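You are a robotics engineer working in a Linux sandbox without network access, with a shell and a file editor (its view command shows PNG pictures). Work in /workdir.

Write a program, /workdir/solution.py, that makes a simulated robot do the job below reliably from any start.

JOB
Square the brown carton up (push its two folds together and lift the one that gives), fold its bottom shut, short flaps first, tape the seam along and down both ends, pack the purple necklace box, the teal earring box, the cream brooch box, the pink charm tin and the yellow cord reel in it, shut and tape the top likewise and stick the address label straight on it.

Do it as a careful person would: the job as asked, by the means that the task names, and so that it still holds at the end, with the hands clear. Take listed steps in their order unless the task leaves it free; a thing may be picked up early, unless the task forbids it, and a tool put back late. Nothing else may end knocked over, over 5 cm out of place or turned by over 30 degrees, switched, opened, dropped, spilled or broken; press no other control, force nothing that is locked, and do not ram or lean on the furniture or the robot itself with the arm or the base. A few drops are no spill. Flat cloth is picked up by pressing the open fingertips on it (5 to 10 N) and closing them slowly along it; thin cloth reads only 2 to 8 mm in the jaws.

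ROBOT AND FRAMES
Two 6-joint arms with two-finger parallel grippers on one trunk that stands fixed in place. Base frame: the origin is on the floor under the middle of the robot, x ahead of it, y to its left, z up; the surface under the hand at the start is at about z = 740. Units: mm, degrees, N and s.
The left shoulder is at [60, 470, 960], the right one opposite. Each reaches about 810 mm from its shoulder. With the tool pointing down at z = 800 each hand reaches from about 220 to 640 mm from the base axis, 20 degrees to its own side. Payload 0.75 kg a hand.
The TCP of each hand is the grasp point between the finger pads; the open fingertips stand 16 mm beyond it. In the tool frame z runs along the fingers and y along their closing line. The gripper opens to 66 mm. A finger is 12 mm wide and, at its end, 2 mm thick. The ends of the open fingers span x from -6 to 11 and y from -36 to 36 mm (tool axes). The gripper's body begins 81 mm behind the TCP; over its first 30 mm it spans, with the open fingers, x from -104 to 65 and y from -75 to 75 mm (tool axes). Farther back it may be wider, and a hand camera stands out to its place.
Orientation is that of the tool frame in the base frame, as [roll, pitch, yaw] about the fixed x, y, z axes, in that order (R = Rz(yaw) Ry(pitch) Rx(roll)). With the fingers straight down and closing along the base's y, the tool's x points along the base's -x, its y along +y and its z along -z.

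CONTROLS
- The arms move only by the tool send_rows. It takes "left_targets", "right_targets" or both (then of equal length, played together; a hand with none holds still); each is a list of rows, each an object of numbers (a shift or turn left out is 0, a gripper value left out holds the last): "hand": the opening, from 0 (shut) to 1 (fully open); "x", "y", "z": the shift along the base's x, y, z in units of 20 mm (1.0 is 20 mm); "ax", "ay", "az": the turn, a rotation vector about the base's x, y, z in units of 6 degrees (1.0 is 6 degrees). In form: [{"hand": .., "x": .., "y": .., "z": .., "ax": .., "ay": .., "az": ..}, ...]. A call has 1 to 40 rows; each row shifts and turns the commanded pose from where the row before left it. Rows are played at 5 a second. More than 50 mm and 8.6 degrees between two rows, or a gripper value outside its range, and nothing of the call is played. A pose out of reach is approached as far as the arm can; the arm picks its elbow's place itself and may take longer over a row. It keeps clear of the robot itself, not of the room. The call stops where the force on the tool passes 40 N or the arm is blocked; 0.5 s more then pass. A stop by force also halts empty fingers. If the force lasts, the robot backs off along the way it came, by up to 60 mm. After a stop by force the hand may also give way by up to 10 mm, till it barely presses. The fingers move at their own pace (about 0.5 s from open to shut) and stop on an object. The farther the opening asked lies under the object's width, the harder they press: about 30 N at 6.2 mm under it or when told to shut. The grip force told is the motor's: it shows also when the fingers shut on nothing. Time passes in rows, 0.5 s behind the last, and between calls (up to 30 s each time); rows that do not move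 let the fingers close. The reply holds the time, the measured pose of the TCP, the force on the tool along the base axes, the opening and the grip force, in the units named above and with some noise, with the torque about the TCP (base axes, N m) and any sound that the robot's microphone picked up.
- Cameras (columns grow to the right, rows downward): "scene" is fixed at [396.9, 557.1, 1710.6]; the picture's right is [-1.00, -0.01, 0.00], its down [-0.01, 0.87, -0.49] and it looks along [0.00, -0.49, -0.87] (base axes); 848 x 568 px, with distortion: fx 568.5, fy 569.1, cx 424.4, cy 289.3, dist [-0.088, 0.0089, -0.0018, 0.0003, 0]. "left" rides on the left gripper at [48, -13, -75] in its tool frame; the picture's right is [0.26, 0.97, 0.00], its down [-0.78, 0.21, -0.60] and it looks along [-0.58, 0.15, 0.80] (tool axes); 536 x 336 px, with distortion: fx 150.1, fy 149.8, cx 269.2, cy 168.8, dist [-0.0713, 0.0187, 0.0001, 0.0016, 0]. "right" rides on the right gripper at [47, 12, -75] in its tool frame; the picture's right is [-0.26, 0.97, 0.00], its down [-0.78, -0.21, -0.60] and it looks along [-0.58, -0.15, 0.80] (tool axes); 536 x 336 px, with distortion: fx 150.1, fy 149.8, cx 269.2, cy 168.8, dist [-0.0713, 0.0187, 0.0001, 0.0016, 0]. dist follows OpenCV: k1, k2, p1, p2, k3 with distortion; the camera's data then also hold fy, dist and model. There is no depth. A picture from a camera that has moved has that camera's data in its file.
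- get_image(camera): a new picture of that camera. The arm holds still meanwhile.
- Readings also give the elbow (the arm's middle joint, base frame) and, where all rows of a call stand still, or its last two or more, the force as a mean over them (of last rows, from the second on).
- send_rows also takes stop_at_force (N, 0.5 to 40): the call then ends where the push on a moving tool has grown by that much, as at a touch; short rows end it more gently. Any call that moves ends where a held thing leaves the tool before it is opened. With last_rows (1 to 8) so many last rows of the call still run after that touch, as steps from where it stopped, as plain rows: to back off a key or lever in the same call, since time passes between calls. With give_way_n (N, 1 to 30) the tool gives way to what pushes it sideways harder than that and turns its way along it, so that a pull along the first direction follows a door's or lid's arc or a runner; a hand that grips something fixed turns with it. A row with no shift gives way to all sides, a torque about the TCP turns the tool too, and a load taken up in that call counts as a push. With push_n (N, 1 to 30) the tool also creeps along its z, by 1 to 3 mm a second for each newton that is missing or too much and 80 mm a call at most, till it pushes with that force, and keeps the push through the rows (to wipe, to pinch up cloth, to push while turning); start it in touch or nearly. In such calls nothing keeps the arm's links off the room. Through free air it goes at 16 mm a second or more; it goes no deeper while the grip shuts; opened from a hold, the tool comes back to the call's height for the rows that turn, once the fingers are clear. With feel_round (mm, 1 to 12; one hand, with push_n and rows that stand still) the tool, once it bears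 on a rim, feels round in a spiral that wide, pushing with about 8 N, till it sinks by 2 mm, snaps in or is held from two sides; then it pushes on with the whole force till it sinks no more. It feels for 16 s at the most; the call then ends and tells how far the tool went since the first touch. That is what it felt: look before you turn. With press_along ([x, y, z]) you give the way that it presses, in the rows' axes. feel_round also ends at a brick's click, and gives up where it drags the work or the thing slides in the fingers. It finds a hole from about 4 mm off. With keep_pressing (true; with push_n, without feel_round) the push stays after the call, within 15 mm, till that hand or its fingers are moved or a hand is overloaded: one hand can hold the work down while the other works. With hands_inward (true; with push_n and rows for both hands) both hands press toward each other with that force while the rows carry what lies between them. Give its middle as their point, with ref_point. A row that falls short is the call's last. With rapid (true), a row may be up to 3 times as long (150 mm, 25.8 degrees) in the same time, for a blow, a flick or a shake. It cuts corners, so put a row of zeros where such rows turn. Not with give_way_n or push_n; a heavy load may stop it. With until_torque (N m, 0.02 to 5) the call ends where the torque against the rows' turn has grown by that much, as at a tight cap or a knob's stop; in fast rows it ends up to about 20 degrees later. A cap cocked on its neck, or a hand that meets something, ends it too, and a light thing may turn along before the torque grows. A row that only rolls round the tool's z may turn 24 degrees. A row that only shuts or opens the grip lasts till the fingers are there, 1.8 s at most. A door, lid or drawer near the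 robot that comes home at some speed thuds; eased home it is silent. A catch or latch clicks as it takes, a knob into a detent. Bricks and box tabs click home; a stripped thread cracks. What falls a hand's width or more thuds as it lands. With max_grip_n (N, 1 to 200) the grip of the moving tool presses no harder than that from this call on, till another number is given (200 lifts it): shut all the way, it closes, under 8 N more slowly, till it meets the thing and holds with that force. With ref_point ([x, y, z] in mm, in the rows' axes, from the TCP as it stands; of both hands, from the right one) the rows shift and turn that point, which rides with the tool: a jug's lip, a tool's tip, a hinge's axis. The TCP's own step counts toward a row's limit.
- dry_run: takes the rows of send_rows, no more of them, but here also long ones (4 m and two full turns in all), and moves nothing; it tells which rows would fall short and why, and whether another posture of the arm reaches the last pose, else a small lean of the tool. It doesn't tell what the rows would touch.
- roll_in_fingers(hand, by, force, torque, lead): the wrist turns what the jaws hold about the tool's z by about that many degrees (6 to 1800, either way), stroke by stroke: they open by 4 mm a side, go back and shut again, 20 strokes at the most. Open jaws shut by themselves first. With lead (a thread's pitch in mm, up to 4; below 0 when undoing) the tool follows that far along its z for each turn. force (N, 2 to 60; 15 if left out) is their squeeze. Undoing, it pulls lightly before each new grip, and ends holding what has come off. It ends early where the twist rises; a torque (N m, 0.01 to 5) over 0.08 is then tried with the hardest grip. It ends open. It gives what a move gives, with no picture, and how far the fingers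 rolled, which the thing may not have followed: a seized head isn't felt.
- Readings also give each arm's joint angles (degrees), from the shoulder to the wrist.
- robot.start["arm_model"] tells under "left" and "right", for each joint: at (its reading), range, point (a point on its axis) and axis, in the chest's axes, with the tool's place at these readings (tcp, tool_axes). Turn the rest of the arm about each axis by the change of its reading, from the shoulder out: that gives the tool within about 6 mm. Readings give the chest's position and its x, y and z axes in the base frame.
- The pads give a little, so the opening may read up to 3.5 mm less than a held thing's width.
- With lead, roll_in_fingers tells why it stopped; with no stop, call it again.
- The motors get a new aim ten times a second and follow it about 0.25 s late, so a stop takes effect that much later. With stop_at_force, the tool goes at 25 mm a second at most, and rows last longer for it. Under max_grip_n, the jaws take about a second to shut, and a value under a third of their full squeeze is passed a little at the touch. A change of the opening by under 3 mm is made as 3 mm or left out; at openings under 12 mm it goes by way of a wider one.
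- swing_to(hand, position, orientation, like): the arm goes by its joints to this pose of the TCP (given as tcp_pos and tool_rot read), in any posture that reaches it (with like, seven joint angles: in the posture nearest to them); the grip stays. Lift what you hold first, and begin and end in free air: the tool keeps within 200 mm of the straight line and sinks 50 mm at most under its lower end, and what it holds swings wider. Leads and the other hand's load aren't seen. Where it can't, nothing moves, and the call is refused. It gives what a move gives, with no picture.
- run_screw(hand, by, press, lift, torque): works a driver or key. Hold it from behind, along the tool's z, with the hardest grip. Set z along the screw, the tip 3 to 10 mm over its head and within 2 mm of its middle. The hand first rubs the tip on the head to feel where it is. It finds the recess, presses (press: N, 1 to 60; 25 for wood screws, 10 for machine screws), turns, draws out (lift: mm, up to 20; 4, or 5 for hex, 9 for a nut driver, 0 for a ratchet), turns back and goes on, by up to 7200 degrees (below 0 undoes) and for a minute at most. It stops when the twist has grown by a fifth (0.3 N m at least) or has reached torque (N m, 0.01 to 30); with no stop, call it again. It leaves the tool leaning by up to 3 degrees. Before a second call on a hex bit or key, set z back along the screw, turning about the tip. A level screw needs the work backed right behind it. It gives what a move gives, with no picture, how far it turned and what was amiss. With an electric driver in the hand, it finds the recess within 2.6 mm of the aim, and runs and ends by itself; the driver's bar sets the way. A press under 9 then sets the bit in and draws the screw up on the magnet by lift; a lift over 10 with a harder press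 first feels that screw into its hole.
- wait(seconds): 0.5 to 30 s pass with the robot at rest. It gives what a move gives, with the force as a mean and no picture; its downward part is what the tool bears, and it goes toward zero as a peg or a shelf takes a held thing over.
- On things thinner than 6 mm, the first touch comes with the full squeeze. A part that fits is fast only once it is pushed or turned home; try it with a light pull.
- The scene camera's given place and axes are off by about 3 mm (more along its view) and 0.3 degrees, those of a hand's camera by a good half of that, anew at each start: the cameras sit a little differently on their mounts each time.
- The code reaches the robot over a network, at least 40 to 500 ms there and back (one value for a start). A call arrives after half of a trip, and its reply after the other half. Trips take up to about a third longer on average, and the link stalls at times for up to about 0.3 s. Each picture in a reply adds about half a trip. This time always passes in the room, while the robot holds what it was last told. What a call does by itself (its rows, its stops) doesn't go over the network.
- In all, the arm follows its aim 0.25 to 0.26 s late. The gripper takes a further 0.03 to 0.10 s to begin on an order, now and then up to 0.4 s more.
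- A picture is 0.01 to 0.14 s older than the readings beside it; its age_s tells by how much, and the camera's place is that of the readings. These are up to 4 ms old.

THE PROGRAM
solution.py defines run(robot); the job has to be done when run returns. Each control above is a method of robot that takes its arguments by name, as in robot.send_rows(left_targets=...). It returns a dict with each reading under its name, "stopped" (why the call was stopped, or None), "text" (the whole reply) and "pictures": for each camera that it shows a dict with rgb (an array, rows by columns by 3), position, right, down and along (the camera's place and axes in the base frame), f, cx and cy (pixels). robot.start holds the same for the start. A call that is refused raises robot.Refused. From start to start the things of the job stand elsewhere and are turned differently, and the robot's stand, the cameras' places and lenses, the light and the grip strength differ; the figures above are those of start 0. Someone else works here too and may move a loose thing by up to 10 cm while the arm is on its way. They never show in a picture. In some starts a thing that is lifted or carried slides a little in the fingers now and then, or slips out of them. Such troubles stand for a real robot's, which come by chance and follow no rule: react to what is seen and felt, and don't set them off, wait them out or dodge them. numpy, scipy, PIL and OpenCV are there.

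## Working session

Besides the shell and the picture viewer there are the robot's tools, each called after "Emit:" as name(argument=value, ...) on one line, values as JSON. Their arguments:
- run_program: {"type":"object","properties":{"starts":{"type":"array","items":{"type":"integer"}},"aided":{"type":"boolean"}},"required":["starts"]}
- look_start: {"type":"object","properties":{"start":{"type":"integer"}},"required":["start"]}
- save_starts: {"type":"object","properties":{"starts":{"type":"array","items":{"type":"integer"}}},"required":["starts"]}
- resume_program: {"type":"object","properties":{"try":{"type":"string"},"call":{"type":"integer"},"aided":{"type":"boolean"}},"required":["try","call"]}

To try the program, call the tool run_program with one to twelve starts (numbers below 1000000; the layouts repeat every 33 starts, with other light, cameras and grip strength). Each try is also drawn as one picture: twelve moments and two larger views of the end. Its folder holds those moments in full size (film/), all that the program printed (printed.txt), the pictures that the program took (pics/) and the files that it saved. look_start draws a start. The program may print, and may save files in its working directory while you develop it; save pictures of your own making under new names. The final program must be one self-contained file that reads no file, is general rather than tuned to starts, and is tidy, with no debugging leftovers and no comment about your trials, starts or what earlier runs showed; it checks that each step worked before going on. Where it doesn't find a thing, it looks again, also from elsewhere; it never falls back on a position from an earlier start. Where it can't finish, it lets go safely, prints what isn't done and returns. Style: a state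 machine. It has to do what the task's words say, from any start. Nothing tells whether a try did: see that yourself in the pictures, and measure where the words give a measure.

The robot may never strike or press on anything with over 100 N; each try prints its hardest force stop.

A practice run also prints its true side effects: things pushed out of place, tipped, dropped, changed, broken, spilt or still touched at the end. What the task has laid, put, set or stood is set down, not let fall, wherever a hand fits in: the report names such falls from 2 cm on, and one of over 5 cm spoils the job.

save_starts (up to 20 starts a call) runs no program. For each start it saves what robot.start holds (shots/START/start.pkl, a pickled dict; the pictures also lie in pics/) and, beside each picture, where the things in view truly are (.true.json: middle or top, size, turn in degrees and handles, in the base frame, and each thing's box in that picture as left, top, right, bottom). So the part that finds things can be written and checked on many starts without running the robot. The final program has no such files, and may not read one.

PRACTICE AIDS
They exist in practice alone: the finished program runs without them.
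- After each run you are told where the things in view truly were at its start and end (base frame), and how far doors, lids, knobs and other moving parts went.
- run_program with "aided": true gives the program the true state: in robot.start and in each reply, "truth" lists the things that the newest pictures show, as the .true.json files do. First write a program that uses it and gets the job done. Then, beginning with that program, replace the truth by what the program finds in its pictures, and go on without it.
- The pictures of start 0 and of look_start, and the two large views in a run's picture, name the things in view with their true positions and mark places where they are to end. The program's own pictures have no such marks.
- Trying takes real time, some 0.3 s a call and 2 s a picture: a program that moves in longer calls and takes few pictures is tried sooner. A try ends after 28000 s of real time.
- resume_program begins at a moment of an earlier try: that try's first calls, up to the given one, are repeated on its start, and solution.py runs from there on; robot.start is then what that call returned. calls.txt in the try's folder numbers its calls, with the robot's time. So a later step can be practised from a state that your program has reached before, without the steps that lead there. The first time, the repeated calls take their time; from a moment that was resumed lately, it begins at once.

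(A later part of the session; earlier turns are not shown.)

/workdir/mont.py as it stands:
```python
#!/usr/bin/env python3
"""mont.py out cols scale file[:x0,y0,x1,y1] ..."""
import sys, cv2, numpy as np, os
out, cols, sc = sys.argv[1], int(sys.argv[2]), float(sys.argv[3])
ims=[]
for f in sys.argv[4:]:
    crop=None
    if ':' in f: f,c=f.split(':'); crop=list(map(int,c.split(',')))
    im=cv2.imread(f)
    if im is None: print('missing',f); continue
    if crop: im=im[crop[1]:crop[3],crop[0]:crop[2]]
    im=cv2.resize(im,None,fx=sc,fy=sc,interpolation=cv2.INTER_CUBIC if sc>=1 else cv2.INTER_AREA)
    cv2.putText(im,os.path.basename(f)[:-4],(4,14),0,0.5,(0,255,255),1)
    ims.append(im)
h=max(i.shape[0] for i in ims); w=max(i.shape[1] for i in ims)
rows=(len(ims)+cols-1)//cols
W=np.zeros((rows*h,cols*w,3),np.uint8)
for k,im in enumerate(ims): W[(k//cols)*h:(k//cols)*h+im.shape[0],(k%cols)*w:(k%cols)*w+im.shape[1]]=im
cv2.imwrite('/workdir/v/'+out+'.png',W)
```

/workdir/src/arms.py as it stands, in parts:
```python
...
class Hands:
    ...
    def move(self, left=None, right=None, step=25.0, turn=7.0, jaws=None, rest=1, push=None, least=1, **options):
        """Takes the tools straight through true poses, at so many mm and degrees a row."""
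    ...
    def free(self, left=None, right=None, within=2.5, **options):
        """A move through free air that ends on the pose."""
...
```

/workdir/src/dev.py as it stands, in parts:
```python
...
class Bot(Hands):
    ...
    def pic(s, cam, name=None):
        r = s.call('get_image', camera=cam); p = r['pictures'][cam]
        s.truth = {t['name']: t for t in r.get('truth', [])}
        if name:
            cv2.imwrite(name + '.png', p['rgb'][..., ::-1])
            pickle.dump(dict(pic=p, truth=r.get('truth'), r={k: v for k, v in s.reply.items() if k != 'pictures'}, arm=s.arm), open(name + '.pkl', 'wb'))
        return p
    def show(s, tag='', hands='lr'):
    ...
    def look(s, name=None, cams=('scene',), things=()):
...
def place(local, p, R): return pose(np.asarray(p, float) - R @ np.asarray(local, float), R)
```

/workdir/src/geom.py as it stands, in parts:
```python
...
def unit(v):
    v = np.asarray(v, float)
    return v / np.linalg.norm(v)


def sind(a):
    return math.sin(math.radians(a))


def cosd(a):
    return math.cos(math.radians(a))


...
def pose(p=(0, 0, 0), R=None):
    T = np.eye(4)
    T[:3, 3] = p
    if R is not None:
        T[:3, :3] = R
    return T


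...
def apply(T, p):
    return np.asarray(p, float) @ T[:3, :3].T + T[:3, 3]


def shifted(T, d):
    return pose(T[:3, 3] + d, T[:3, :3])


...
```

View /workdir/v/m.png

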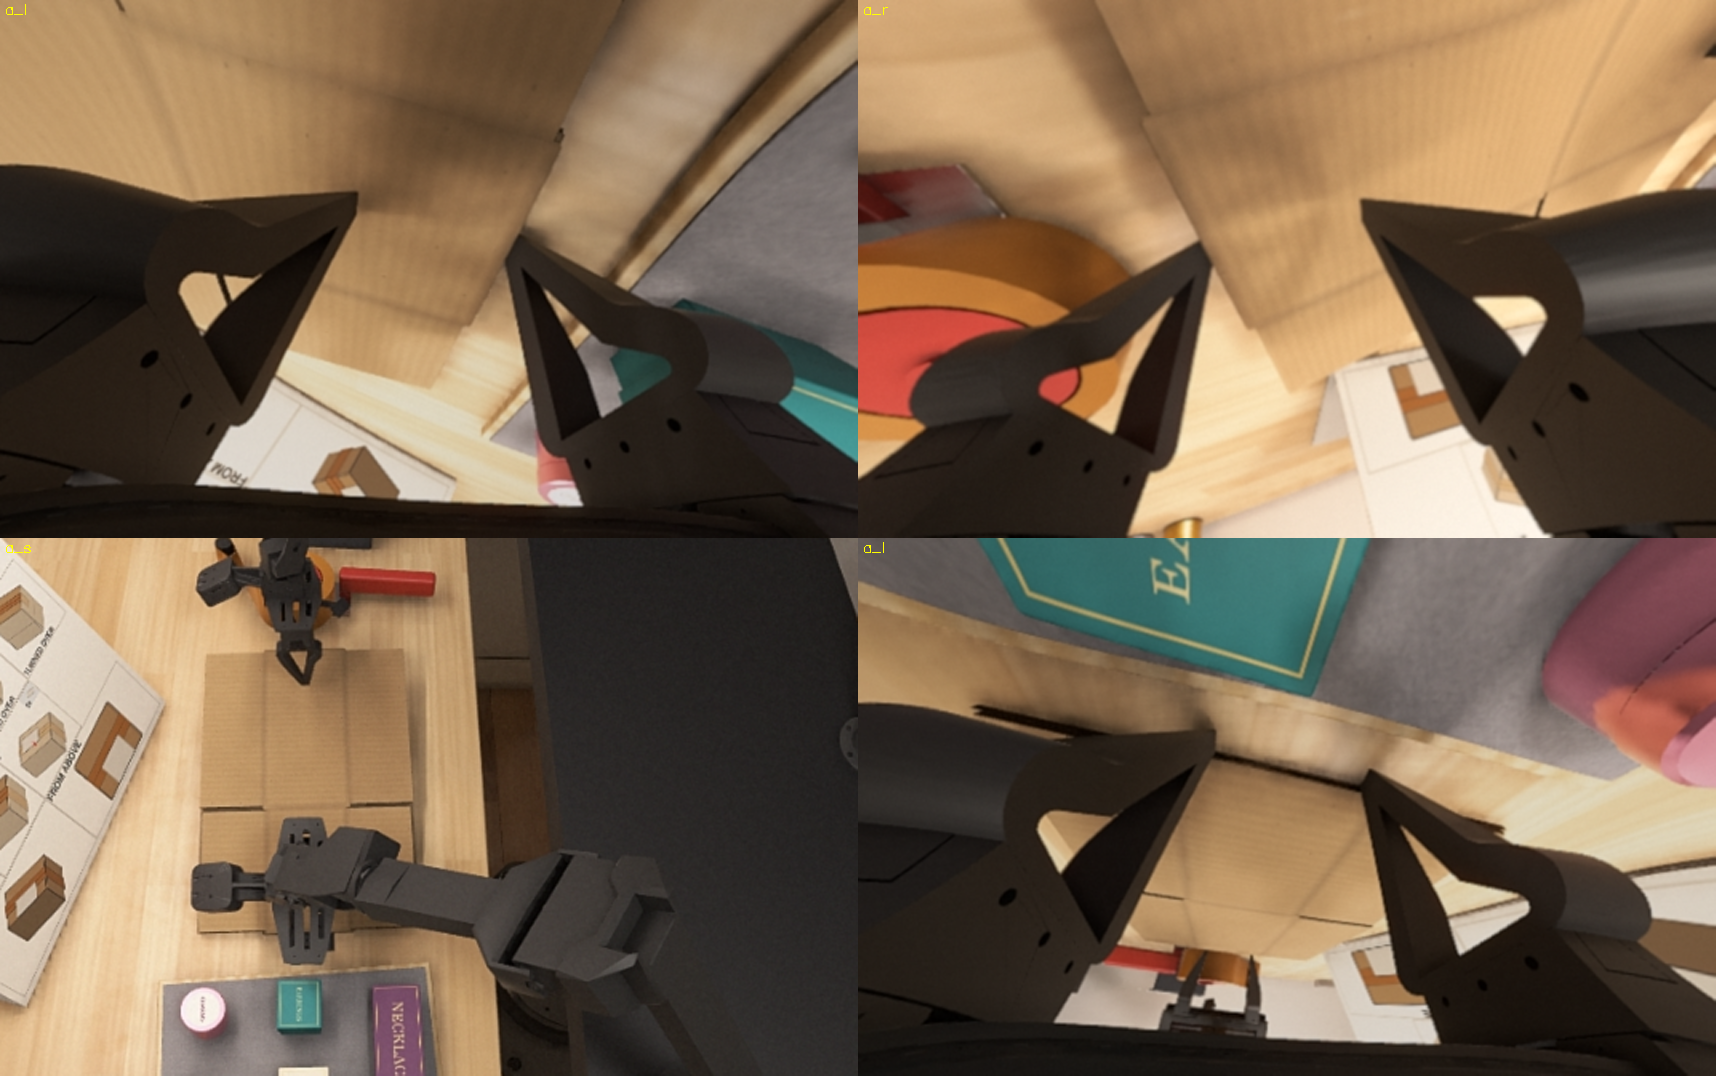

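```bash
cd /workdir && cat > solution.py <<'EOF'
import sys; sys.path.insert(0,'/workdir/src')
from dev import *
def run(robot):
    b=Bot(robot)
    c=vec(484,89,740); A=rot(Z,93)@X; H=np.cross(A,Z)
    RL=aim(-Z*cosd(15)-A*sind(15),y=A); RR=aim(-Z*cosd(15)+A*sind(15),y=A)
    fl=vec(2.5,33,16); fr=vec(2.5,-33,16)
    L=lambda p: place(fl,p,RL); R=lambda p: place(fr,p,RR)
    tips=lambda: (apply(b.L.at,fl),apply(b.R.at,fr))
    pl=c+A*122; pr=c-A*272
    b.move(left=L(pl+Z*80),right=R(pr+Z*80))
    b.move(left=L(pl+Z*12),right=R(pr+Z*15),step=20)
    b.move(left=L(pl-Z*8),step=2,stop_at_force=6); b.show('',"l"); zl=tips()[0][2]; print(tips())
    b.move(right=R(pr-Z*8),step=2,stop_at_force=6); b.show('',"r"); zr=tips()[1][2]; print(tips())
    pl[2]=zl+3.5; pr[2]=zr+9
    b.free(left=L(pl+Z*5),right=R(pr+Z*5),step=4); print(tips())
    for k in range(3):
        e=[p-t for p,t in zip((pl,pr),tips())]
        b.move(left=shifted(b.L.goal,Z*e[0][2]*.9-A*3),right=shifted(b.R.goal,Z*e[1][2]*.9+A*3),step=3,rest=2); print(tips())
    b.move(left=shifted(b.L.goal,-A*3),right=shifted(b.R.goal,A*3),step=3,rest=2); print(tips())
    b.move(push=dict(left=-A*12,right=A*12),least=4); b.show(); b.look('c'); print(tips())
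    for k,F in enumerate((16,20,24,28,32,36)):
        r=b.move(left=shifted(b.L.goal,-H*3),right=shifted(b.R.goal,-H*3+Z*5),push=dict(left=-A*F,right=A*F),least=4); b.show(F); b.look('a%d'%k)
        if r or b.truth['brown carton left wall']['now']>5: break
    print(tips())
    b.look('a',('left','right','scene'))
EOF
```

```text
(no output)
```

Emit:
run_program(starts=[0], aided=true)

```text
start 0: the program ran to its end; ended at 38 s after 28 calls; force stops 0; side effects: none; picture: runs/018_start0/film.png
truly, at the start (base frame, mm): brown carton middle [484.0, 89.0, 742.0], turned -87.0 degrees; purple necklace box middle [355.0, 327.0, 765.0], turned 92.0 degrees; teal earring box middle [459.0, 288.0, 767.0], turned 92.0 degrees; cream brooch box middle [451.0, 381.0, 766.0], turned 92.0 degrees; pink charm tin middle [558.0, 296.0, 768.0], turned 95.0 degrees; yellow cord reel middle [551.0, 390.0, 769.0], turned 95.0 degrees; address label middle [405.0, -452.0, 815.0], turned -93.0 degrees; brown carton back bottom flap middle [402.0, -65.0, 751.0], turned to 0.0 degrees (shut 90.0, open 0.0); brown carton back wall middle [491.0, -61.0, 751.0], turned to 178.0 degrees (shut 90.0, open 0.0); brown carton front bottom flap middle [396.0, 85.0, 742.0], turned to 0.0 degrees (shut 90.0, open 0.0); brown carton left bottom flap middle [398.0, 120.0, 748.0], turned to 0.0 degrees (shut 90.0, open 0.0); brown carton back top flap middle [580.0, -57.0, 751.0], turned to 0.0 degrees (shut 90.0, open 0.0); brown carton left wall middle [483.0, 124.0, 748.0], turned to 2.0 degrees (shut 90.0, open 0.0); red tape gun middle [450.0, -293.0, 769.0], turned -3.0 degrees; grey project board middle [460.0, 336.0, 745.0], turned 95.0 degrees; brown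 carton front top flap middle [573.0, 92.0, 742.0], turned to 0.0 degrees (shut 90.0, open 0.0)
truly, at the end (base frame, mm): brown carton middle [483.0, 83.0, 742.0], turned -87.0 degrees; purple necklace box middle [355.0, 327.0, 765.0], turned 92.0 degrees; brown carton inside top [438.0, 80.0, 818.0], turned -87.0 degrees; teal earring box middle [459.0, 288.0, 767.0], turned 92.0 degrees; cream brooch box middle [451.0, 381.0, 766.0], turned 92.0 degrees; pink charm tin middle [558.0, 296.0, 768.0], turned 95.0 degrees; yellow cord reel middle [551.0, 390.0, 769.0], turned 95.0 degrees; address label middle [405.0, -452.0, 815.0], turned -93.0 degrees; brown carton left wall middle [481.0, 118.0, 748.0], turned to 2.0 degrees (shut 90.0, open 0.0); brown carton left bottom flap middle [396.0, 113.0, 748.0], turned to 0.0 degrees (shut 90.0, open 0.0); brown carton front bottom flap middle [394.0, 78.0, 742.0], turned to 0.0 degrees (shut 90.0, open 0.0); brown carton back bottom flap middle [403.0, -72.0, 751.0], turned to 0.0 degrees (shut 90.0, open 0.0); brown carton back wall middle [492.0, -67.0, 751.0], turned to 178.0 degrees (shut 90.0, open 0.0); brown carton left top flap middle [566.0, 123.0, 748.0], turned to 0.0 degrees (shut 90.0, open 0.0); brown carton front top flap middle [572.0, 88.0, 742.0], turned to 0.0 degrees (shut 90.0, open 0.0); brown carton back top flap middle [580.0, -62.0, 751.0], turned to 0.0 degrees (shut 90.0, open 0.0)
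truly, parts that move: brown carton back bottom flap turns from 90 (shut) to 0 (open) degrees: 0 at the start, 0 to 0 on the way, 0 at the end; brown carton back wall turns from 90 (shut) to 0 (open) degrees: 178 at the start, 178 to 178 on the way, 178 at the end; brown carton front bottom flap turns from 90 (shut) to 0 (open) degrees: 0 at the start, 0 to 0 on the way, 0 at the end; brown carton left bottom flap turns from 90 (shut) to 0 (open) degrees: 0 at the start, 0 to 0 on the way, 0 at the end; brown carton back top flap turns from 90 (shut) to 0 (open) degrees: 0 at the start, 0 to 0 on the way, 0 at the end; brown carton left wall turns from 90 (shut) to 0 (open) degrees: 2 at the start, 2 to 2 on the way, 2 at the end; brown carton front top flap turns from 90 (shut) to 0 (open) degrees: 0 at the start, 0 to 0 on the way, 0 at the end; brown carton left top flap turns from 90 (shut) to 0 (open) degrees: 0 at the start, 0 to 0 on the way, 0 at the end
STOP stopped in row 3 (left hand): the force on the tool changed by as much as was asked; the c
[3]  | L p=478,185,767 e=-0,0,1 r=-0,0,0 F=-3,1,-2 j=66
(array([473.3, 213.3, 743.6]), array([ 497. , -185.1,  749.5]))
STOP stopped in row 7 (right hand): the force on the tool changed by as much as was asked; the 
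[4]  | R p=499,-156,771 e=-0,-0,0 r=0,-0,-0 F=-3,-0,-2 j=66
(array([473.7, 213.1, 743.5]), array([ 498. , -183.8,  747.2]))
(array([476.2, 211.8, 750.7]), array([ 500.9, -182.5,  763.1]))
(array([480.6, 205.1, 750.8]), array([ 499.5, -177.1,  757.5]))
(array([479.9, 201.6, 747.3]), array([ 499.5, -174.7,  755.9]))
(array([480.7, 199.2, 747.1]), array([ 498.4, -172.4,  756.1]))
(array([480.7, 196.4, 746.4]), array([ 497.4, -169.9,  756.3]))
[12]  | L p=478,154,773 e=-4,-17,4 r=-1,-0,-1 F=-4,4,3 j=66 | R p=489,-124,782 e=-10,19,4 r=0,-0,1 F=-9,-7,3 j=66
    c body [484  84 742] yaw -87.0 tilt 0 lw=2
(array([474.9, 181.2, 748.9]), array([ 488.5, -151.6,  757.8]))
[14] 16 | L p=472,146,775 e=-7,-25,6 r=-1,-1,-2 F=15,-10,-6 j=66 | R p=481,-119,788 e=-15,24,5 r=1,0,2 F=17,11,-7 j=66
    a0 body [483  83 742] yaw -87.0 tilt 0 lw=2
[16] 20 | L p=467,142,778 e=-9,-29,9 r=-2,-1,-2 F=15,-8,-6 j=66 | R p=473,-113,794 e=-19,31,6 r=1,0,2 F=18,11,-6 j=66
    a1 body [483  83 742] yaw -87.0 tilt 0 lw=2
[18] 24 | L p=461,138,780 e=-12,-33,10 r=-2,-1,-2 F=12,-7,-6 j=66 | R p=467,-108,800 e=-23,36,7 r=2,0,3 F=17,12,-7 j=66
    a2 body [483  83 742] yaw -87.0 tilt 0 lw=2
[20] 28 | L p=457,132,781 e=-14,-38,11 r=-3,-1,-3 F=15,-10,-7 j=66 | R p=462,-103,805 e=-25,40,7 r=2,0,3 F=9,7,-8 j=66
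    a3 body [483  83 742] yaw -87.0 tilt 0 lw=2
[22] 32 | L p=451,127,783 e=-16,-43,13 r=-3,-1,-3 F=14,-10,-5 j=66 | R p=455,-98,813 e=-28,46,10 r=2,-0,4 F=15,13,-6 j=66
    a4 body [483  83 742] yaw -87.0 tilt 0 lw=2
[24] 36 | L p=447,123,784 e=-18,-47,14 r=-3,-1,-3 F=14,-10,-7 j=66 | R p=449,-94,820 e=-32,50,12 r=2,0,4 F=13,10,-7 j=66
    a5 body [483  83 742] yaw -87.0 tilt 0 lw=2
(array([444.7, 149.4, 758.2]), array([ 449.5, -120.8,  794.7]))
    a body [483  83 742] yaw -87.0 tilt 0 lw=2
```

```bash
cd /workdir
cat > solution.py <<'EOF'
import sys; sys.path.insert(0,'/workdir/src')
from dev import *
def run(robot):
    b=Bot(robot)
    c=vec(484,89,740); A=rot(Z,93)@X; H=np.cross(A,Z)
    RL=aim(-Z*cosd(17)-A*sind(17),y=A); RR=aim(-Z*cosd(20)+A*sind(20),y=A)
    fl=vec(2.5,33,16); fr=vec(2.5,-33,16)
    L=lambda p: place(fl,p,RL); R=lambda p: place(fr,p,RR)
    tips=lambda: (apply(b.L.at,fl),apply(b.R.at,fr))
    pl=c+A*122; pr=c-A*272
    b.move(left=L(pl+Z*80),right=R(pr+Z*80))
    b.move(left=L(pl+Z*12),right=R(pr+Z*15),step=20)
    for d in (0,3,6):
        b.move(left=L(pl-Z*d),right=R(pr-Z*d),step=3); b.show(tips())
    zl=tips()[0][2]; zr=tips()[1][2]
    pl[2]=zl+3.5; pr[2]=zr+9
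    b.move(left=L(pl),right=R(pr),step=4); print(tips())
    for k in range(3):
        e=[p-t for p,t in zip((pl,pr),tips())]
        b.move(left=shifted(b.L.goal,Z*e[0][2]*.9-A*3),right=shifted(b.R.goal,Z*e[1][2]*.9+A*3),step=3,rest=2); print(tips())
    b.move(left=shifted(b.L.goal,-A*3),right=shifted(b.R.goal,A*3),step=3,rest=2); print(tips())
    b.move(push=dict(left=-A*12,right=A*12),least=4); b.show(); b.look('c'); print(tips())
    for k,F in enumerate((16,20,24,28,32,36)):
        r=b.move(left=shifted(b.L.goal,-H*3),right=shifted(b.R.goal,-H*3+Z*5),push=dict(left=-A*F,right=A*F),least=4); b.show(F); b.look('a%d'%k)
        if r or b.truth['brown carton left wall']['now']>5 or tips()[0][1]-tips()[1][1]<350: break
    print(tips())
    b.look('a',('left','right','scene'))
EOF
```

```text
(no output)
```

Emit:
run_program(starts=[0], aided=true)

```text
start 0: the program ran to its end; ended at 29 s after 21 calls; force stops 0; side effects: order carton is still touched; order carton back is still touched; picture: runs/019_start0/film.png
truly, at the start (base frame, mm): brown carton middle [484.0, 89.0, 742.0], turned -87.0 degrees; purple necklace box middle [355.0, 327.0, 765.0], turned 92.0 degrees; teal earring box middle [459.0, 288.0, 767.0], turned 92.0 degrees; cream brooch box middle [451.0, 381.0, 766.0], turned 92.0 degrees; pink charm tin middle [558.0, 296.0, 768.0], turned 95.0 degrees; yellow cord reel middle [551.0, 390.0, 769.0], turned 95.0 degrees; address label middle [405.0, -452.0, 815.0], turned -93.0 degrees; brown carton back bottom flap middle [402.0, -65.0, 751.0], turned to 0.0 degrees (shut 90.0, open 0.0); brown carton back wall middle [491.0, -61.0, 751.0], turned to 178.0 degrees (shut 90.0, open 0.0); brown carton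 front bottom flap middle [396.0, 85.0, 742.0], turned to 0.0 degrees (shut 90.0, open 0.0); brown carton left bottom flap middle [398.0, 120.0, 748.0], turned to 0.0 degrees (shut 90.0, open 0.0); brown carton back top flap middle [580.0, -57.0, 751.0], turned to 0.0 degrees (shut 90.0, open 0.0); brown carton left wall middle [483.0, 124.0, 748.0], turned to 2.0 degrees (shut 90.0, open 0.0); red tape gun middle [450.0, -293.0, 769.0], turned -3.0 degrees; grey project board middle [460.0, 336.0, 745.0], turned 95.0 degrees; brown carton front top flap middle [573.0, 92.0, 742.0], turned to 0.0 degrees (shut 90.0, open 0.0)
truly, at the end (base frame, mm): brown carton middle [473.0, 89.0, 742.0], turned -88.0 degrees; purple necklace box middle [355.0, 327.0, 765.0], turned 92.0 degrees; brown carton inside top [428.0, 88.0, 818.0], turned -88.0 degrees; teal earring box middle [459.0, 288.0, 767.0], turned 92.0 degrees; cream brooch box middle [451.0, 381.0, 766.0], turned 92.0 degrees; pink charm tin middle [558.0, 296.0, 768.0], turned 95.0 degrees; yellow cord reel middle [551.0, 390.0, 769.0], turned 95.0 degrees; address label middle [405.0, -452.0, 815.0], turned -93.0 degrees; brown carton left wall middle [472.0, 125.0, 755.0], turned to 7.1 degrees (shut 90.0, open 0.0); brown carton back wall middle [477.0, -60.0, 764.0], turned to 172.9 degrees (shut 90.0, open 0.0); brown carton left bottom flap middle [387.0, 122.0, 755.0], turned to 0.0 degrees (shut 90.0, open 0.0); brown carton left top flap middle [556.0, 127.0, 755.0], turned to 0.0 degrees (shut 90.0, open 0.0); brown carton front bottom flap middle [384.0, 86.0, 742.0], turned to 0.0 degrees (shut 90.0, open 0.0); brown carton back top flap middle [566.0, -57.0, 764.0], turned to 0.0 degrees (shut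 90.0, open 0.0); brown carton front top flap middle [561.0, 92.0, 742.0], turned to 0.0 degrees (shut 90.0, open 0.0); brown carton back bottom flap middle [388.0, -62.0, 764.0], turned to 0.0 degrees (shut 90.0, open 0.0)
truly, parts that move: brown carton back bottom flap turns from 90 (shut) to 0 (open) degrees: 0 at the start, 0 to 0 on the way, 0 at the end; brown carton back wall turns from 90 (shut) to 0 (open) degrees: 178 at the start, 172.9 to 178 on the way, 172.9 at the end; brown carton front bottom flap turns from 90 (shut) to 0 (open) degrees: 0 at the start, 0 to 0 on the way, 0 at the end; brown carton left bottom flap turns from 90 (shut) to 0 (open) degrees: 0 at the start, 0 to 0 on the way, 0 at the end; brown carton back top flap turns from 90 (shut) to 0 (open) degrees: 0 at the start, 0 to 0 on the way, 0 at the end; brown carton left wall turns from 90 (shut) to 0 (open) degrees: 2 at the start, 2 to 7.1 on the way, 7.1 at the end; brown carton front top flap turns from 90 (shut) to 0 (open) degrees: 0 at the start, 0 to 0 on the way, 0 at the end; brown carton left top flap turns from 90 (shut) to 0 (open) degrees: 0 at the start, 0 to 0 on the way, 0 at the end
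[3] (array([475.6, 212.9, 741. ]), array([ 496.7, -184.4,  740.6])) | L p=480,186,766 e=-2,2,1 r=0,0,0 F=-8,5,13 j=66 | R p=498,-159,767 e=-1,-2,0 r=-0,0,-0 F=-12,-7,11 j=66
[4] (array([475.8, 212.9, 740.8]), array([ 496.9, -184.2,  740.4])) | L p=480,186,766 e=-1,2,4 r=0,0,0 F=-12,7,16 j=66 | R p=498,-158,767 e=-1,-1,3 r=-0,0,-0 F=-17,-11,16 j=66
[5] (array([476. , 212.9, 740.7]), array([ 497. , -184. ,  740.6])) | L p=480,186,766 e=-1,2,7 r=-0,0,1 F=-15,10,21 j=66 | R p=499,-158,767 e=-0,-1,7 r=-0,1,-1 F=-22,-13,21 j=66
(array([475.2, 214.4, 741.8]), array([ 496.6, -185.1,  744.8]))
(array([479.4, 208.3, 747.3]), array([ 499.2, -181.2,  751.9]))
(array([478.5, 205.6, 742.2]), array([ 498.9, -175.9,  750.9]))
(array([478.1, 201.9, 742.7]), array([ 499.1, -173.8,  749. ]))
(array([477.9, 198.8, 742.2]), array([ 499. , -170.8,  749.1]))
[11]  | L p=480,169,767 e=-2,-3,-3 r=0,0,-1 F=-13,16,4 j=66 | R p=499,-142,775 e=0,3,-2 r=-0,-0,1 F=-6,-15,5 j=66
    c body [485  90 742] yaw -88.0 tilt 0 lw=2
(array([476.6, 196.1, 742.3]), array([ 498.2, -167.7,  749.3]))
[13] 16 | L p=476,169,767 e=-3,-3,-4 r=0,0,-1 F=17,2,-7 j=66 | R p=489,-142,777 e=-7,3,-5 r=-1,1,1 F=21,-0,-7 j=66
    a0 body [479  90 742] yaw -89.0 tilt 0 lw=2.7
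[15] 20 | L p=473,168,767 e=-3,-3,-4 r=0,-0,-1 F=16,5,-7 j=66 | R p=487,-142,781 e=-5,3,-6 r=-1,1,1 F=18,-6,-9 j=66
    a1 body [477  89 742] yaw -88.0 tilt 0 lw=4.4
[17] 24 | L p=469,168,766 e=-4,-3,-4 r=1,0,-1 F=17,9,-8 j=66 | R p=484,-141,788 e=-6,4,-4 r=-1,0,1 F=20,-6,-6 j=66
    a2 body [473  89 742] yaw -88.0 tilt 0 lw=7.1
(array([465.4, 195.2, 741.8]), array([ 483.1, -167.5,  762.2]))
    a body [473  89 742] yaw -88.0 tilt 0 lw=7.1
```

```bash
cd /workdir
cat > solution.py <<'EOF'
import sys; sys.path.insert(0,'/workdir/src')
from dev import *
def run(robot):
    b=Bot(robot)
    c=vec(484,89,740); A=rot(Z,93)@X; H=np.cross(A,Z)
    f=vec(9,0,16)
    L=lambda p,l=23: place(f,p,aim(-Z*cosd(l)-A*sind(l),x=-A)); R=lambda p,l=23: place(f,p,aim(-Z*cosd(l)+A*sind(l),x=A))
    tips=lambda: (apply(b.L.at,f),apply(b.R.at,f))
    pl=c+A*122; pr=c-A*272
    b.move(left=L(pl+Z*90),right=R(pr+Z*90))
    b.move(left=L(pl+Z*17),right=R(pr+Z*20),step=20)
    for d in (5,2,-1):
        b.move(left=L(pl+Z*d),right=R(pr+Z*d),step=3); b.show(tips())
    zl=tips()[0][2]-5; zr=tips()[1][2]-5
    pl[2]=zl+6.5; pr[2]=zr+9.5
    b.move(left=L(pl),right=R(pr),step=4); print(tips())
    for k in range(4):
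        e=[p-t for p,t in zip((pl,pr),tips())]
        b.move(left=shifted(b.L.goal,Z*e[0][2]*.6-A*3),right=shifted(b.R.goal,Z*e[1][2]*.6+A*3),step=3,rest=2); print(tips())
    b.move(push=dict(left=-A*12,right=A*12),least=4); b.show(); b.look('c',('left','right','scene')); print(tips())
    for k,F in enumerate((16,20,24,28,32,36)):
        r=b.move(left=shifted(b.L.goal,-H*3),right=shifted(b.R.goal,-H*3+Z*5),push=dict(left=-A*F,right=A*F),least=4); b.show(F); b.look('a%d'%k)
        if r or b.truth['brown carton left wall']['now']>5 or tips()[0][1]-tips()[1][1]<350: break
    print(tips())
EOF
```

```text
(no output)
```

Emit:
run_program(starts=[0], aided=true)

```text
start 0: the program ran to its end; ended at 29 s after 20 calls; force stops 0; side effects: order carton is still touched; order carton right is still touched; order carton back is still touched; order carton left is still touched; picture: runs/020_start0/film.png
truly, at the start (base frame, mm): brown carton middle [484.0, 89.0, 742.0], turned -87.0 degrees; purple necklace box middle [355.0, 327.0, 765.0], turned 92.0 degrees; teal earring box middle [459.0, 288.0, 767.0], turned 92.0 degrees; cream brooch box middle [451.0, 381.0, 766.0], turned 92.0 degrees; pink charm tin middle [558.0, 296.0, 768.0], turned 95.0 degrees; yellow cord reel middle [551.0, 390.0, 769.0], turned 95.0 degrees; address label middle [405.0, -452.0, 815.0], turned -93.0 degrees; brown carton back bottom flap middle [402.0, -65.0, 751.0], turned to 0.0 degrees (shut 90.0, open 0.0); brown carton back wall middle [491.0, -61.0, 751.0], turned to 178.0 degrees (shut 90.0, open 0.0); brown carton front bottom flap middle [396.0, 85.0, 742.0], turned to 0.0 degrees (shut 90.0, open 0.0); brown carton left bottom flap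 middle [398.0, 120.0, 748.0], turned to 0.0 degrees (shut 90.0, open 0.0); brown carton back top flap middle [580.0, -57.0, 751.0], turned to 0.0 degrees (shut 90.0, open 0.0); brown carton left wall middle [483.0, 124.0, 748.0], turned to 2.0 degrees (shut 90.0, open 0.0); red tape gun middle [450.0, -293.0, 769.0], turned -3.0 degrees; grey project board middle [460.0, 336.0, 745.0], turned 95.0 degrees; brown carton front top flap middle [573.0, 92.0, 742.0], turned to 0.0 degrees (shut 90.0, open 0.0)
truly, at the end (base frame, mm): brown carton middle [477.0, 88.0, 743.0], turned -87.0 degrees; purple necklace box middle [355.0, 327.0, 765.0], turned 92.0 degrees; brown carton inside top [431.0, 86.0, 819.0], turned -87.0 degrees; teal earring box middle [459.0, 288.0, 767.0], turned 92.0 degrees; cream brooch box middle [451.0, 381.0, 766.0], turned 92.0 degrees; pink charm tin middle [558.0, 296.0, 768.0], turned 95.0 degrees; yellow cord reel middle [551.0, 390.0, 769.0], turned 95.0 degrees; address label middle [405.0, -452.0, 815.0], turned -93.0 degrees; brown carton left wall middle [475.0, 124.0, 755.0], turned to 6.4 degrees (shut 90.0, open 0.0); red tape gun middle [454.0, -296.0, 769.0], turned -5.0 degrees; brown carton right bottom flap middle [401.0, -100.0, 750.0], turned to 0.1 degrees (shut 90.0, open 0.0); brown carton left bottom flap middle [390.0, 120.0, 754.0], turned to 0.0 degrees (shut 90.0, open 0.0); grey project board middle [460.0, 336.0, 745.0], turned 95.0 degrees; brown carton left top flap middle [559.0, 128.0, 756.0], turned to 0.0 degrees (shut 90.0, open 0.0); brown carton back wall middle [484.0, -61.0, 763.0], turned to 173.6 degrees (shut 90.0, open 0.0); brown carton right top flap middle [570.0, -92.0, 752.0], turned to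 -0.0 degrees (shut 90.0, open 0.0)
truly, parts that move: brown carton back bottom flap turns from 90 (shut) to 0 (open) degrees: 0 at the start, 0 to 0 on the way, 0 at the end; brown carton back wall turns from 90 (shut) to 0 (open) degrees: 178 at the start, 173.6 to 178 on the way, 173.6 at the end; brown carton front bottom flap turns from 90 (shut) to 0 (open) degrees: 0 at the start, 0 to 0 on the way, 0 at the end; brown carton left bottom flap turns from 90 (shut) to 0 (open) degrees: 0 at the start, 0 to 0 on the way, 0 at the end; brown carton back top flap turns from 90 (shut) to 0 (open) degrees: 0 at the start, 0 to 0 on the way, 0 at the end; brown carton left wall turns from 90 (shut) to 0 (open) degrees: 2 at the start, 2 to 6.4 on the way, 6.4 at the end; brown carton front top flap turns from 90 (shut) to 0 (open) degrees: 0 at the start, 0 to 0 on the way, 0 at the end; brown carton left top flap turns from 90 (shut) to 0 (open) degrees: 0 at the start, 0 to 0 on the way, 0 at the end
[3] (array([477. , 211.9, 744. ]), array([ 496.2, -183.8,  745.8])) | L p=476,226,755 e=-1,1,-1 r=-0,0,-0 F=1,1,7 j=66 | R p=497,-198,757 e=-2,-1,1 r=0,1,-0 F=-18,-9,14 j=65
[4] (array([477.3, 211.9, 744. ]), array([ 496.7, -183.6,  745.6])) | L p=477,227,755 e=-0,1,2 r=-0,0,-0 F=-6,4,12 j=66 | R p=498,-198,757 e=-1,-1,4 r=0,0,-0 F=-22,-11,19 j=64
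[5] (array([477.5, 212. , 743.8]), array([ 498.6, -183.2,  745.6])) | L p=477,227,755 e=-0,1,5 r=-0,0,0 F=-16,8,17 j=66 | R p=499,-198,757 e=0,-1,6 r=1,0,0 F=-27,-14,21 j=64
(array([476.8, 212.4, 743.9]), array([ 497.7, -185.1,  746.8]))
(array([479.2, 207.6, 747.3]), array([ 497.9, -181. ,  748.7]))
(array([478. , 205.1, 744. ]), array([ 496.7, -177.1,  749.4]))
(array([478.1, 204.6, 744. ]), array([ 499.5, -173.7,  752.4]))
(array([478.9, 201.9, 743.9]), array([ 499.1, -171.4,  749.6]))
[11]  | L p=476,211,755 e=-2,-3,-3 r=0,1,-0 F=-11,15,6 j=66 | R p=500,-183,761 e=1,2,-2 r=0,-0,0 F=-7,-13,4 j=66
    c body [484  88 742] yaw -87.0 tilt 0 lw=2
(array([476.1, 196.2, 743.9]), array([ 498.9, -168.1,  749.6]))
[15] 16 | L p=474,211,755 e=-0,-3,-2 r=-0,0,-1 F=15,5,-8 j=66 | R p=490,-183,762 e=-5,2,-6 r=-0,1,0 F=18,-4,-10 j=66
    a0 body [482  88 743] yaw -87.0 tilt 0 lw=2.4
[17] 20 | L p=471,211,756 e=-1,-2,-2 r=-0,-0,-0 F=16,9,-8 j=66 | R p=487,-182,767 e=-5,3,-6 r=-0,1,0 F=18,-8,-8 j=66
    a1 body [479  88 743] yaw -87.0 tilt 1 lw=4.2
[19] 24 | L p=468,211,756 e=-1,-2,-2 r=0,-0,-0 F=17,14,-8 j=66 | R p=484,-182,772 e=-5,4,-6 r=-0,1,0 F=17,-11,-8 j=66
    a2 body [477  88 743] yaw -87.0 tilt 1 lw=6.4
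(array([468.4, 196.5, 744.4]), array([ 483.2, -167.4,  761.2]))
```

```bash
cd /workdir && cat > solution.py <<'EOF'
import sys; sys.path.insert(0,'/workdir/src')
from dev import *
def run(robot):
    b=Bot(robot)
    A=rot(Z,93)@X; H=np.cross(A,Z)
    f=vec(9,0,16)
    L=lambda p,l=23: place(f,p,aim(-Z*cosd(l)-A*sind(l),x=-A)); R=lambda p,l=23: place(f,p,aim(-Z*cosd(l)+A*sind(l),x=A))
    tips=lambda: (apply(b.L.at,f),apply(b.R.at,f))
    pl=apply(b.L.goal,f); pr=apply(b.R.goal,f); D=(pl-pr)@A; print(D)
    pl[2]=746
    for th,F,s,ll,lr in ((15,12,0,23,23),(25,6,5,23,25),(35,3,40,25,30),(45,2,80,32,35),(60,0,110,36,40),(75,0,130,38,45),(90,0,135,39,45)):
        l=pl-A*s; r=l-A*(D-150+150*cosd(th)); r[2]=745+150*sind(th)
        st=b.move(left=L(l+Z*(ll-23)*0.2,ll),right=R(r,lr),push=dict(left=-A*F,right=A*F),step=8,turn=3); b.show(th); b.look('a%d'%th)
        if st: break
    b.look('a',('left','right','scene'))
    b.move(right=shifted(b.R.goal,-A*40+Z*10),step=5); b.look('rel')
EOF
```

```text
(no output)
```

Emit:
resume_program(try="runs/020_start0", call=19, aided=true)

```text
start 0: the program ran to its end; ended at 50 s after 19 calls; force stops 0; side effects: order earrings is still touched; picture: runs/021_start0/film.png
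truly, at the start (base frame, mm): brown carton middle [484.0, 89.0, 742.0], turned -87.0 degrees; purple necklace box middle [355.0, 327.0, 765.0], turned 92.0 degrees; teal earring box middle [459.0, 288.0, 767.0], turned 92.0 degrees; cream brooch box middle [451.0, 381.0, 766.0], turned 92.0 degrees; pink charm tin middle [558.0, 296.0, 768.0], turned 95.0 degrees; yellow cord reel middle [551.0, 390.0, 769.0], turned 95.0 degrees; address label middle [405.0, -452.0, 815.0], turned -93.0 degrees; brown carton back bottom flap middle [402.0, -65.0, 751.0], turned to 0.0 degrees (shut 90.0, open 0.0); brown carton back wall middle [491.0, -61.0, 751.0], turned to 178.0 degrees (shut 90.0, open 0.0); brown carton front bottom flap middle [396.0, 85.0, 742.0], turned to 0.0 degrees (shut 90.0, open 0.0); brown carton left bottom flap middle [398.0, 120.0, 748.0], turned to 0.0 degrees (shut 90.0, open 0.0); brown carton back top flap middle [580.0, -57.0, 751.0], turned to 0.0 degrees (shut 90.0, open 0.0); brown carton left wall middle [483.0, 124.0, 748.0], turned to 2.0 degrees (shut 90.0, open 0.0); red tape gun middle [450.0, -293.0, 769.0], turned -3.0 degrees; grey project board middle [460.0, 336.0, 745.0], turned 95.0 degrees; brown carton front top flap middle [573.0, 92.0, 742.0], turned to 0.0 degrees (shut 90.0, open 0.0)
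truly, at the end (base frame, mm): purple necklace box middle [355.0, 327.0, 765.0], turned 92.0 degrees; brown carton inside top [454.0, -59.0, 818.0], turned -86.0 degrees; teal earring box middle [463.0, 231.0, 764.0], turned 93.0 degrees; cream brooch box middle [451.0, 381.0, 766.0], turned 92.0 degrees; pink charm tin middle [558.0, 296.0, 768.0], turned 95.0 degrees; yellow cord reel middle [551.0, 389.0, 769.0], turned 95.0 degrees; address label middle [405.0, -452.0, 815.0], turned -93.0 degrees; brown carton back wall middle [506.0, -172.0, 840.0], turned to 140.8 degrees (shut 90.0, open 0.0); brown carton left wall middle [495.0, -3.0, 793.0], turned to 39.2 degrees (shut 90.0, open 0.0); brown carton back bottom flap middle [418.0, -178.0, 840.0], turned to 0.0 degrees (shut 90.0, open 0.0); brown carton left bottom flap middle [410.0, -9.0, 793.0], turned to 0.0 degrees (shut 90.0, open 0.0); brown carton left top flap middle [580.0, 3.0, 793.0], turned to 0.0 degrees (shut 90.0, open 0.0); brown carton right bottom flap middle [425.0, -231.0, 790.0], turned to 0.1 degrees (shut 90.0, open 0.0); brown carton back top flap middle [595.0, -166.0, 840.0], turned to 0.0 degrees (shut 90.0, open 0.0); red tape gun middle [454.0, -296.0, 769.0], turned -5.0 degrees; brown carton front bottom flap middle [410.0, -62.0, 742.0], turned to 1.1 degrees (shut 90.0, open 0.0)
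truly, parts that move: brown carton back bottom flap turns from 90 (shut) to 0 (open) degrees: 0 at the start, 0 to 0 on the way, 0 at the end; brown carton back wall turns from 90 (shut) to 0 (open) degrees: 178 at the start, 86.3 to 178 on the way, 140.8 at the end; brown carton front bottom flap turns from 90 (shut) to 0 (open) degrees: 0 at the start, 0 to 1.3 on the way, 1.1 at the end; brown carton left bottom flap turns from 90 (shut) to 0 (open) degrees: 0 at the start, 0 to 0 on the way, 0 at the end; brown carton back top flap turns from 90 (shut) to 0 (open) degrees: 0 at the start, 0 to 0 on the way, 0 at the end; brown carton left wall turns from 90 (shut) to 0 (open) degrees: 2 at the start, 2 to 93.7 on the way, 39.2 at the end; brown carton front top flap turns from 90 (shut) to 0 (open) degrees: 0 at the start, 0 to 0 on the way, 0 at the end; brown carton left top flap turns from 90 (shut) to 0 (open) degrees: 0 at the start, 0 to 0 on the way, 0 at the end
370.0000000000001
[20] 15 | L p=467,211,755 e=-1,-2,-2 r=-0,-0,-1 F=12,4,-5 j=66 | R p=488,-179,790 e=-2,1,-5 r=0,1,0 F=0,-10,-9 j=66
    a15 lw=12.3 fb=0.6
[22] 25 | L p=469,210,755 e=0,2,-2 r=-0,-0,-0 F=-13,12,5 j=66 | R p=488,-177,816 e=-0,-0,-3 r=-0,0,0 F=-1,-6,-9 j=66
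    a25 lw=12.3 fb=0.6
[24] 35 | L p=475,181,756 e=5,8,-2 r=0,-0,0 F=-14,18,10 j=66 | R p=490,-204,836 e=-1,-4,-4 r=-0,-0,0 F=15,1,-6 j=66
    a35 lw=9.7 fb=0.6
[26] 45 | L p=481,149,755 e=9,15,-1 r=1,-1,-0 F=-13,24,15 j=66 | R p=494,-232,856 e=3,-9,-3 r=-0,-0,0 F=16,-2,-4 j=66
    a45 lw=9.5 fb=0.6
[28] 60 | L p=490,118,766 e=16,13,10 r=-0,-2,1 F=-11,18,22 j=66 | R p=492,-228,877 e=1,-5,-5 r=0,0,-0 F=14,2,-6 j=66
    a60 lw=51.2 fb=0.6
[30] 75 | L p=488,87,770 e=13,1,14 r=-1,-2,0 F=-8,11,22 j=66 | R p=491,-212,893 e=1,-4,-2 r=0,-0,-0 F=2,-3,-5 j=66
    a75 lw=77.2 fb=1.3
[32] 90 | L p=488,83,770 e=13,2,14 r=-0,-2,1 F=-5,10,20 j=66 | R p=491,-176,902 e=2,-2,2 r=1,-0,0 F=-12,-8,5 j=66
    a90 lw=93.4 fb=1.3
    a lw=93.7 rw=93.7 fb=1.3
    rel lw=39.2 rw=39.2
```

```bash
cd /workdir && ls runs/021_start0/film | head -20; python3 mont.py m 3 1.3 $(for n in a15 a25 a35 a60 a90 rel; do echo runs/021_start0/${n}_s.png:220,110,620,490; done)
```

```text
00_0s.png
01_6s.png
02_18s.png
03_23s.png
04_30s.png
05_32s.png
06_35s.png
07_40s.png
08_42s.png
09_45s.png
10_50s.png
11_50s.png
```

View /workdir/v/m.png

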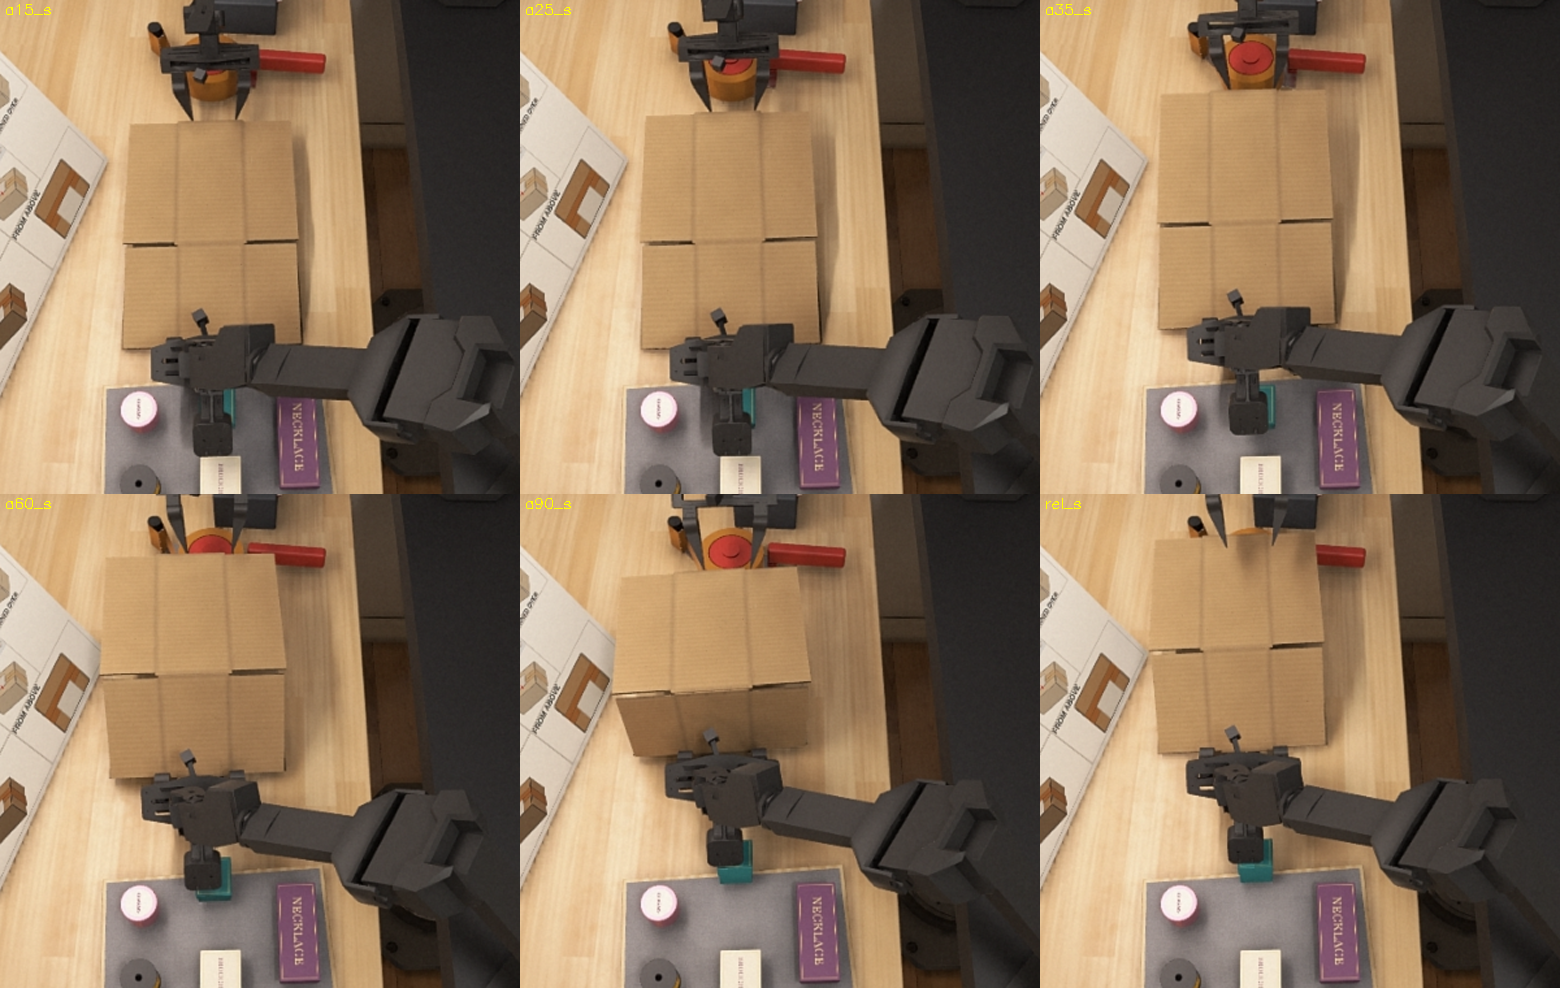

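```bash
cd /workdir
ls runs/00[2-9]*/ runs/010*/ | grep -E 'png|:' | tr '\n' ' ' | cut -c1-1500
```

```text
runs/003_start29/: runs/004_start0/: film.png runs/005_start0/: a0.png a1.png a2.png a3.png a4.png a5.png a6.png a7.png a8.png film.png s0.png runs/006_start0/: film.png l0.png l1.png s0.png s1.png s2.png s3.png runs/007_start0/: film.png l0.png l1.png r0.png r1.png s0.png s1.png s_15.png s_30.png s_45.png runs/008_start0/: film.png runs/008_start29/: film.png runs/008_start7/: film.png runs/009_start0/: a_l.png a_r.png a_s.png film.png s_15_s.png s_30_s.png s_45_s.png runs/010_start0/: film.png 
```

```bash
cd /workdir && cat > solution.py <<'EOF'
import sys; sys.path.insert(0,'/workdir/src')
from dev import *
def camat(p,target,up=-X):
    """tool pose with the right camera at p looking at target"""
    C=np.column_stack([[-0.26,0.97,0],[-0.78,-0.21,-0.6],[-0.58,-0.15,0.8]]); u,_,vt=np.linalg.svd(C); C=u@vt
    a=unit(target-p); d=unit(-up+a*(up@a)); W=np.column_stack([np.cross(d,a),d,a])
    return place([47,12,-75],p,W@C.T)
def run(robot):
    b=Bot(robot)
    G=pose([450,-293,769],rot(Z,-3))
    g=lambda *p: apply(G,p)
    views=[(g(60,-20,150),g(150,-20,0),-X),(g(-50,-20,140),g(50,-20,0),-X),(g(60,-90,130),g(150,-10,10),vec(-1,-.5,0)),(g(30,70,120),g(110,-20,10),vec(-1,1,0))]
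    for k,(p,t,up) in enumerate(views):
        T=camat(p,t,up)
        try: b.move(right=T,step=30); b.show(k,'r'); b.pic('right','g%d'%k)
        except Trouble as e: print(e)
    T=aim(-Z,x=-X)
    b.move(right=pose([356,-305,900],T)); b.pic('right','g4')
    b.move(right=pose([356,-305,820],T)); b.pic('right','g5'); b.pic('scene','g6')
EOF
```

```text
(no output)
```

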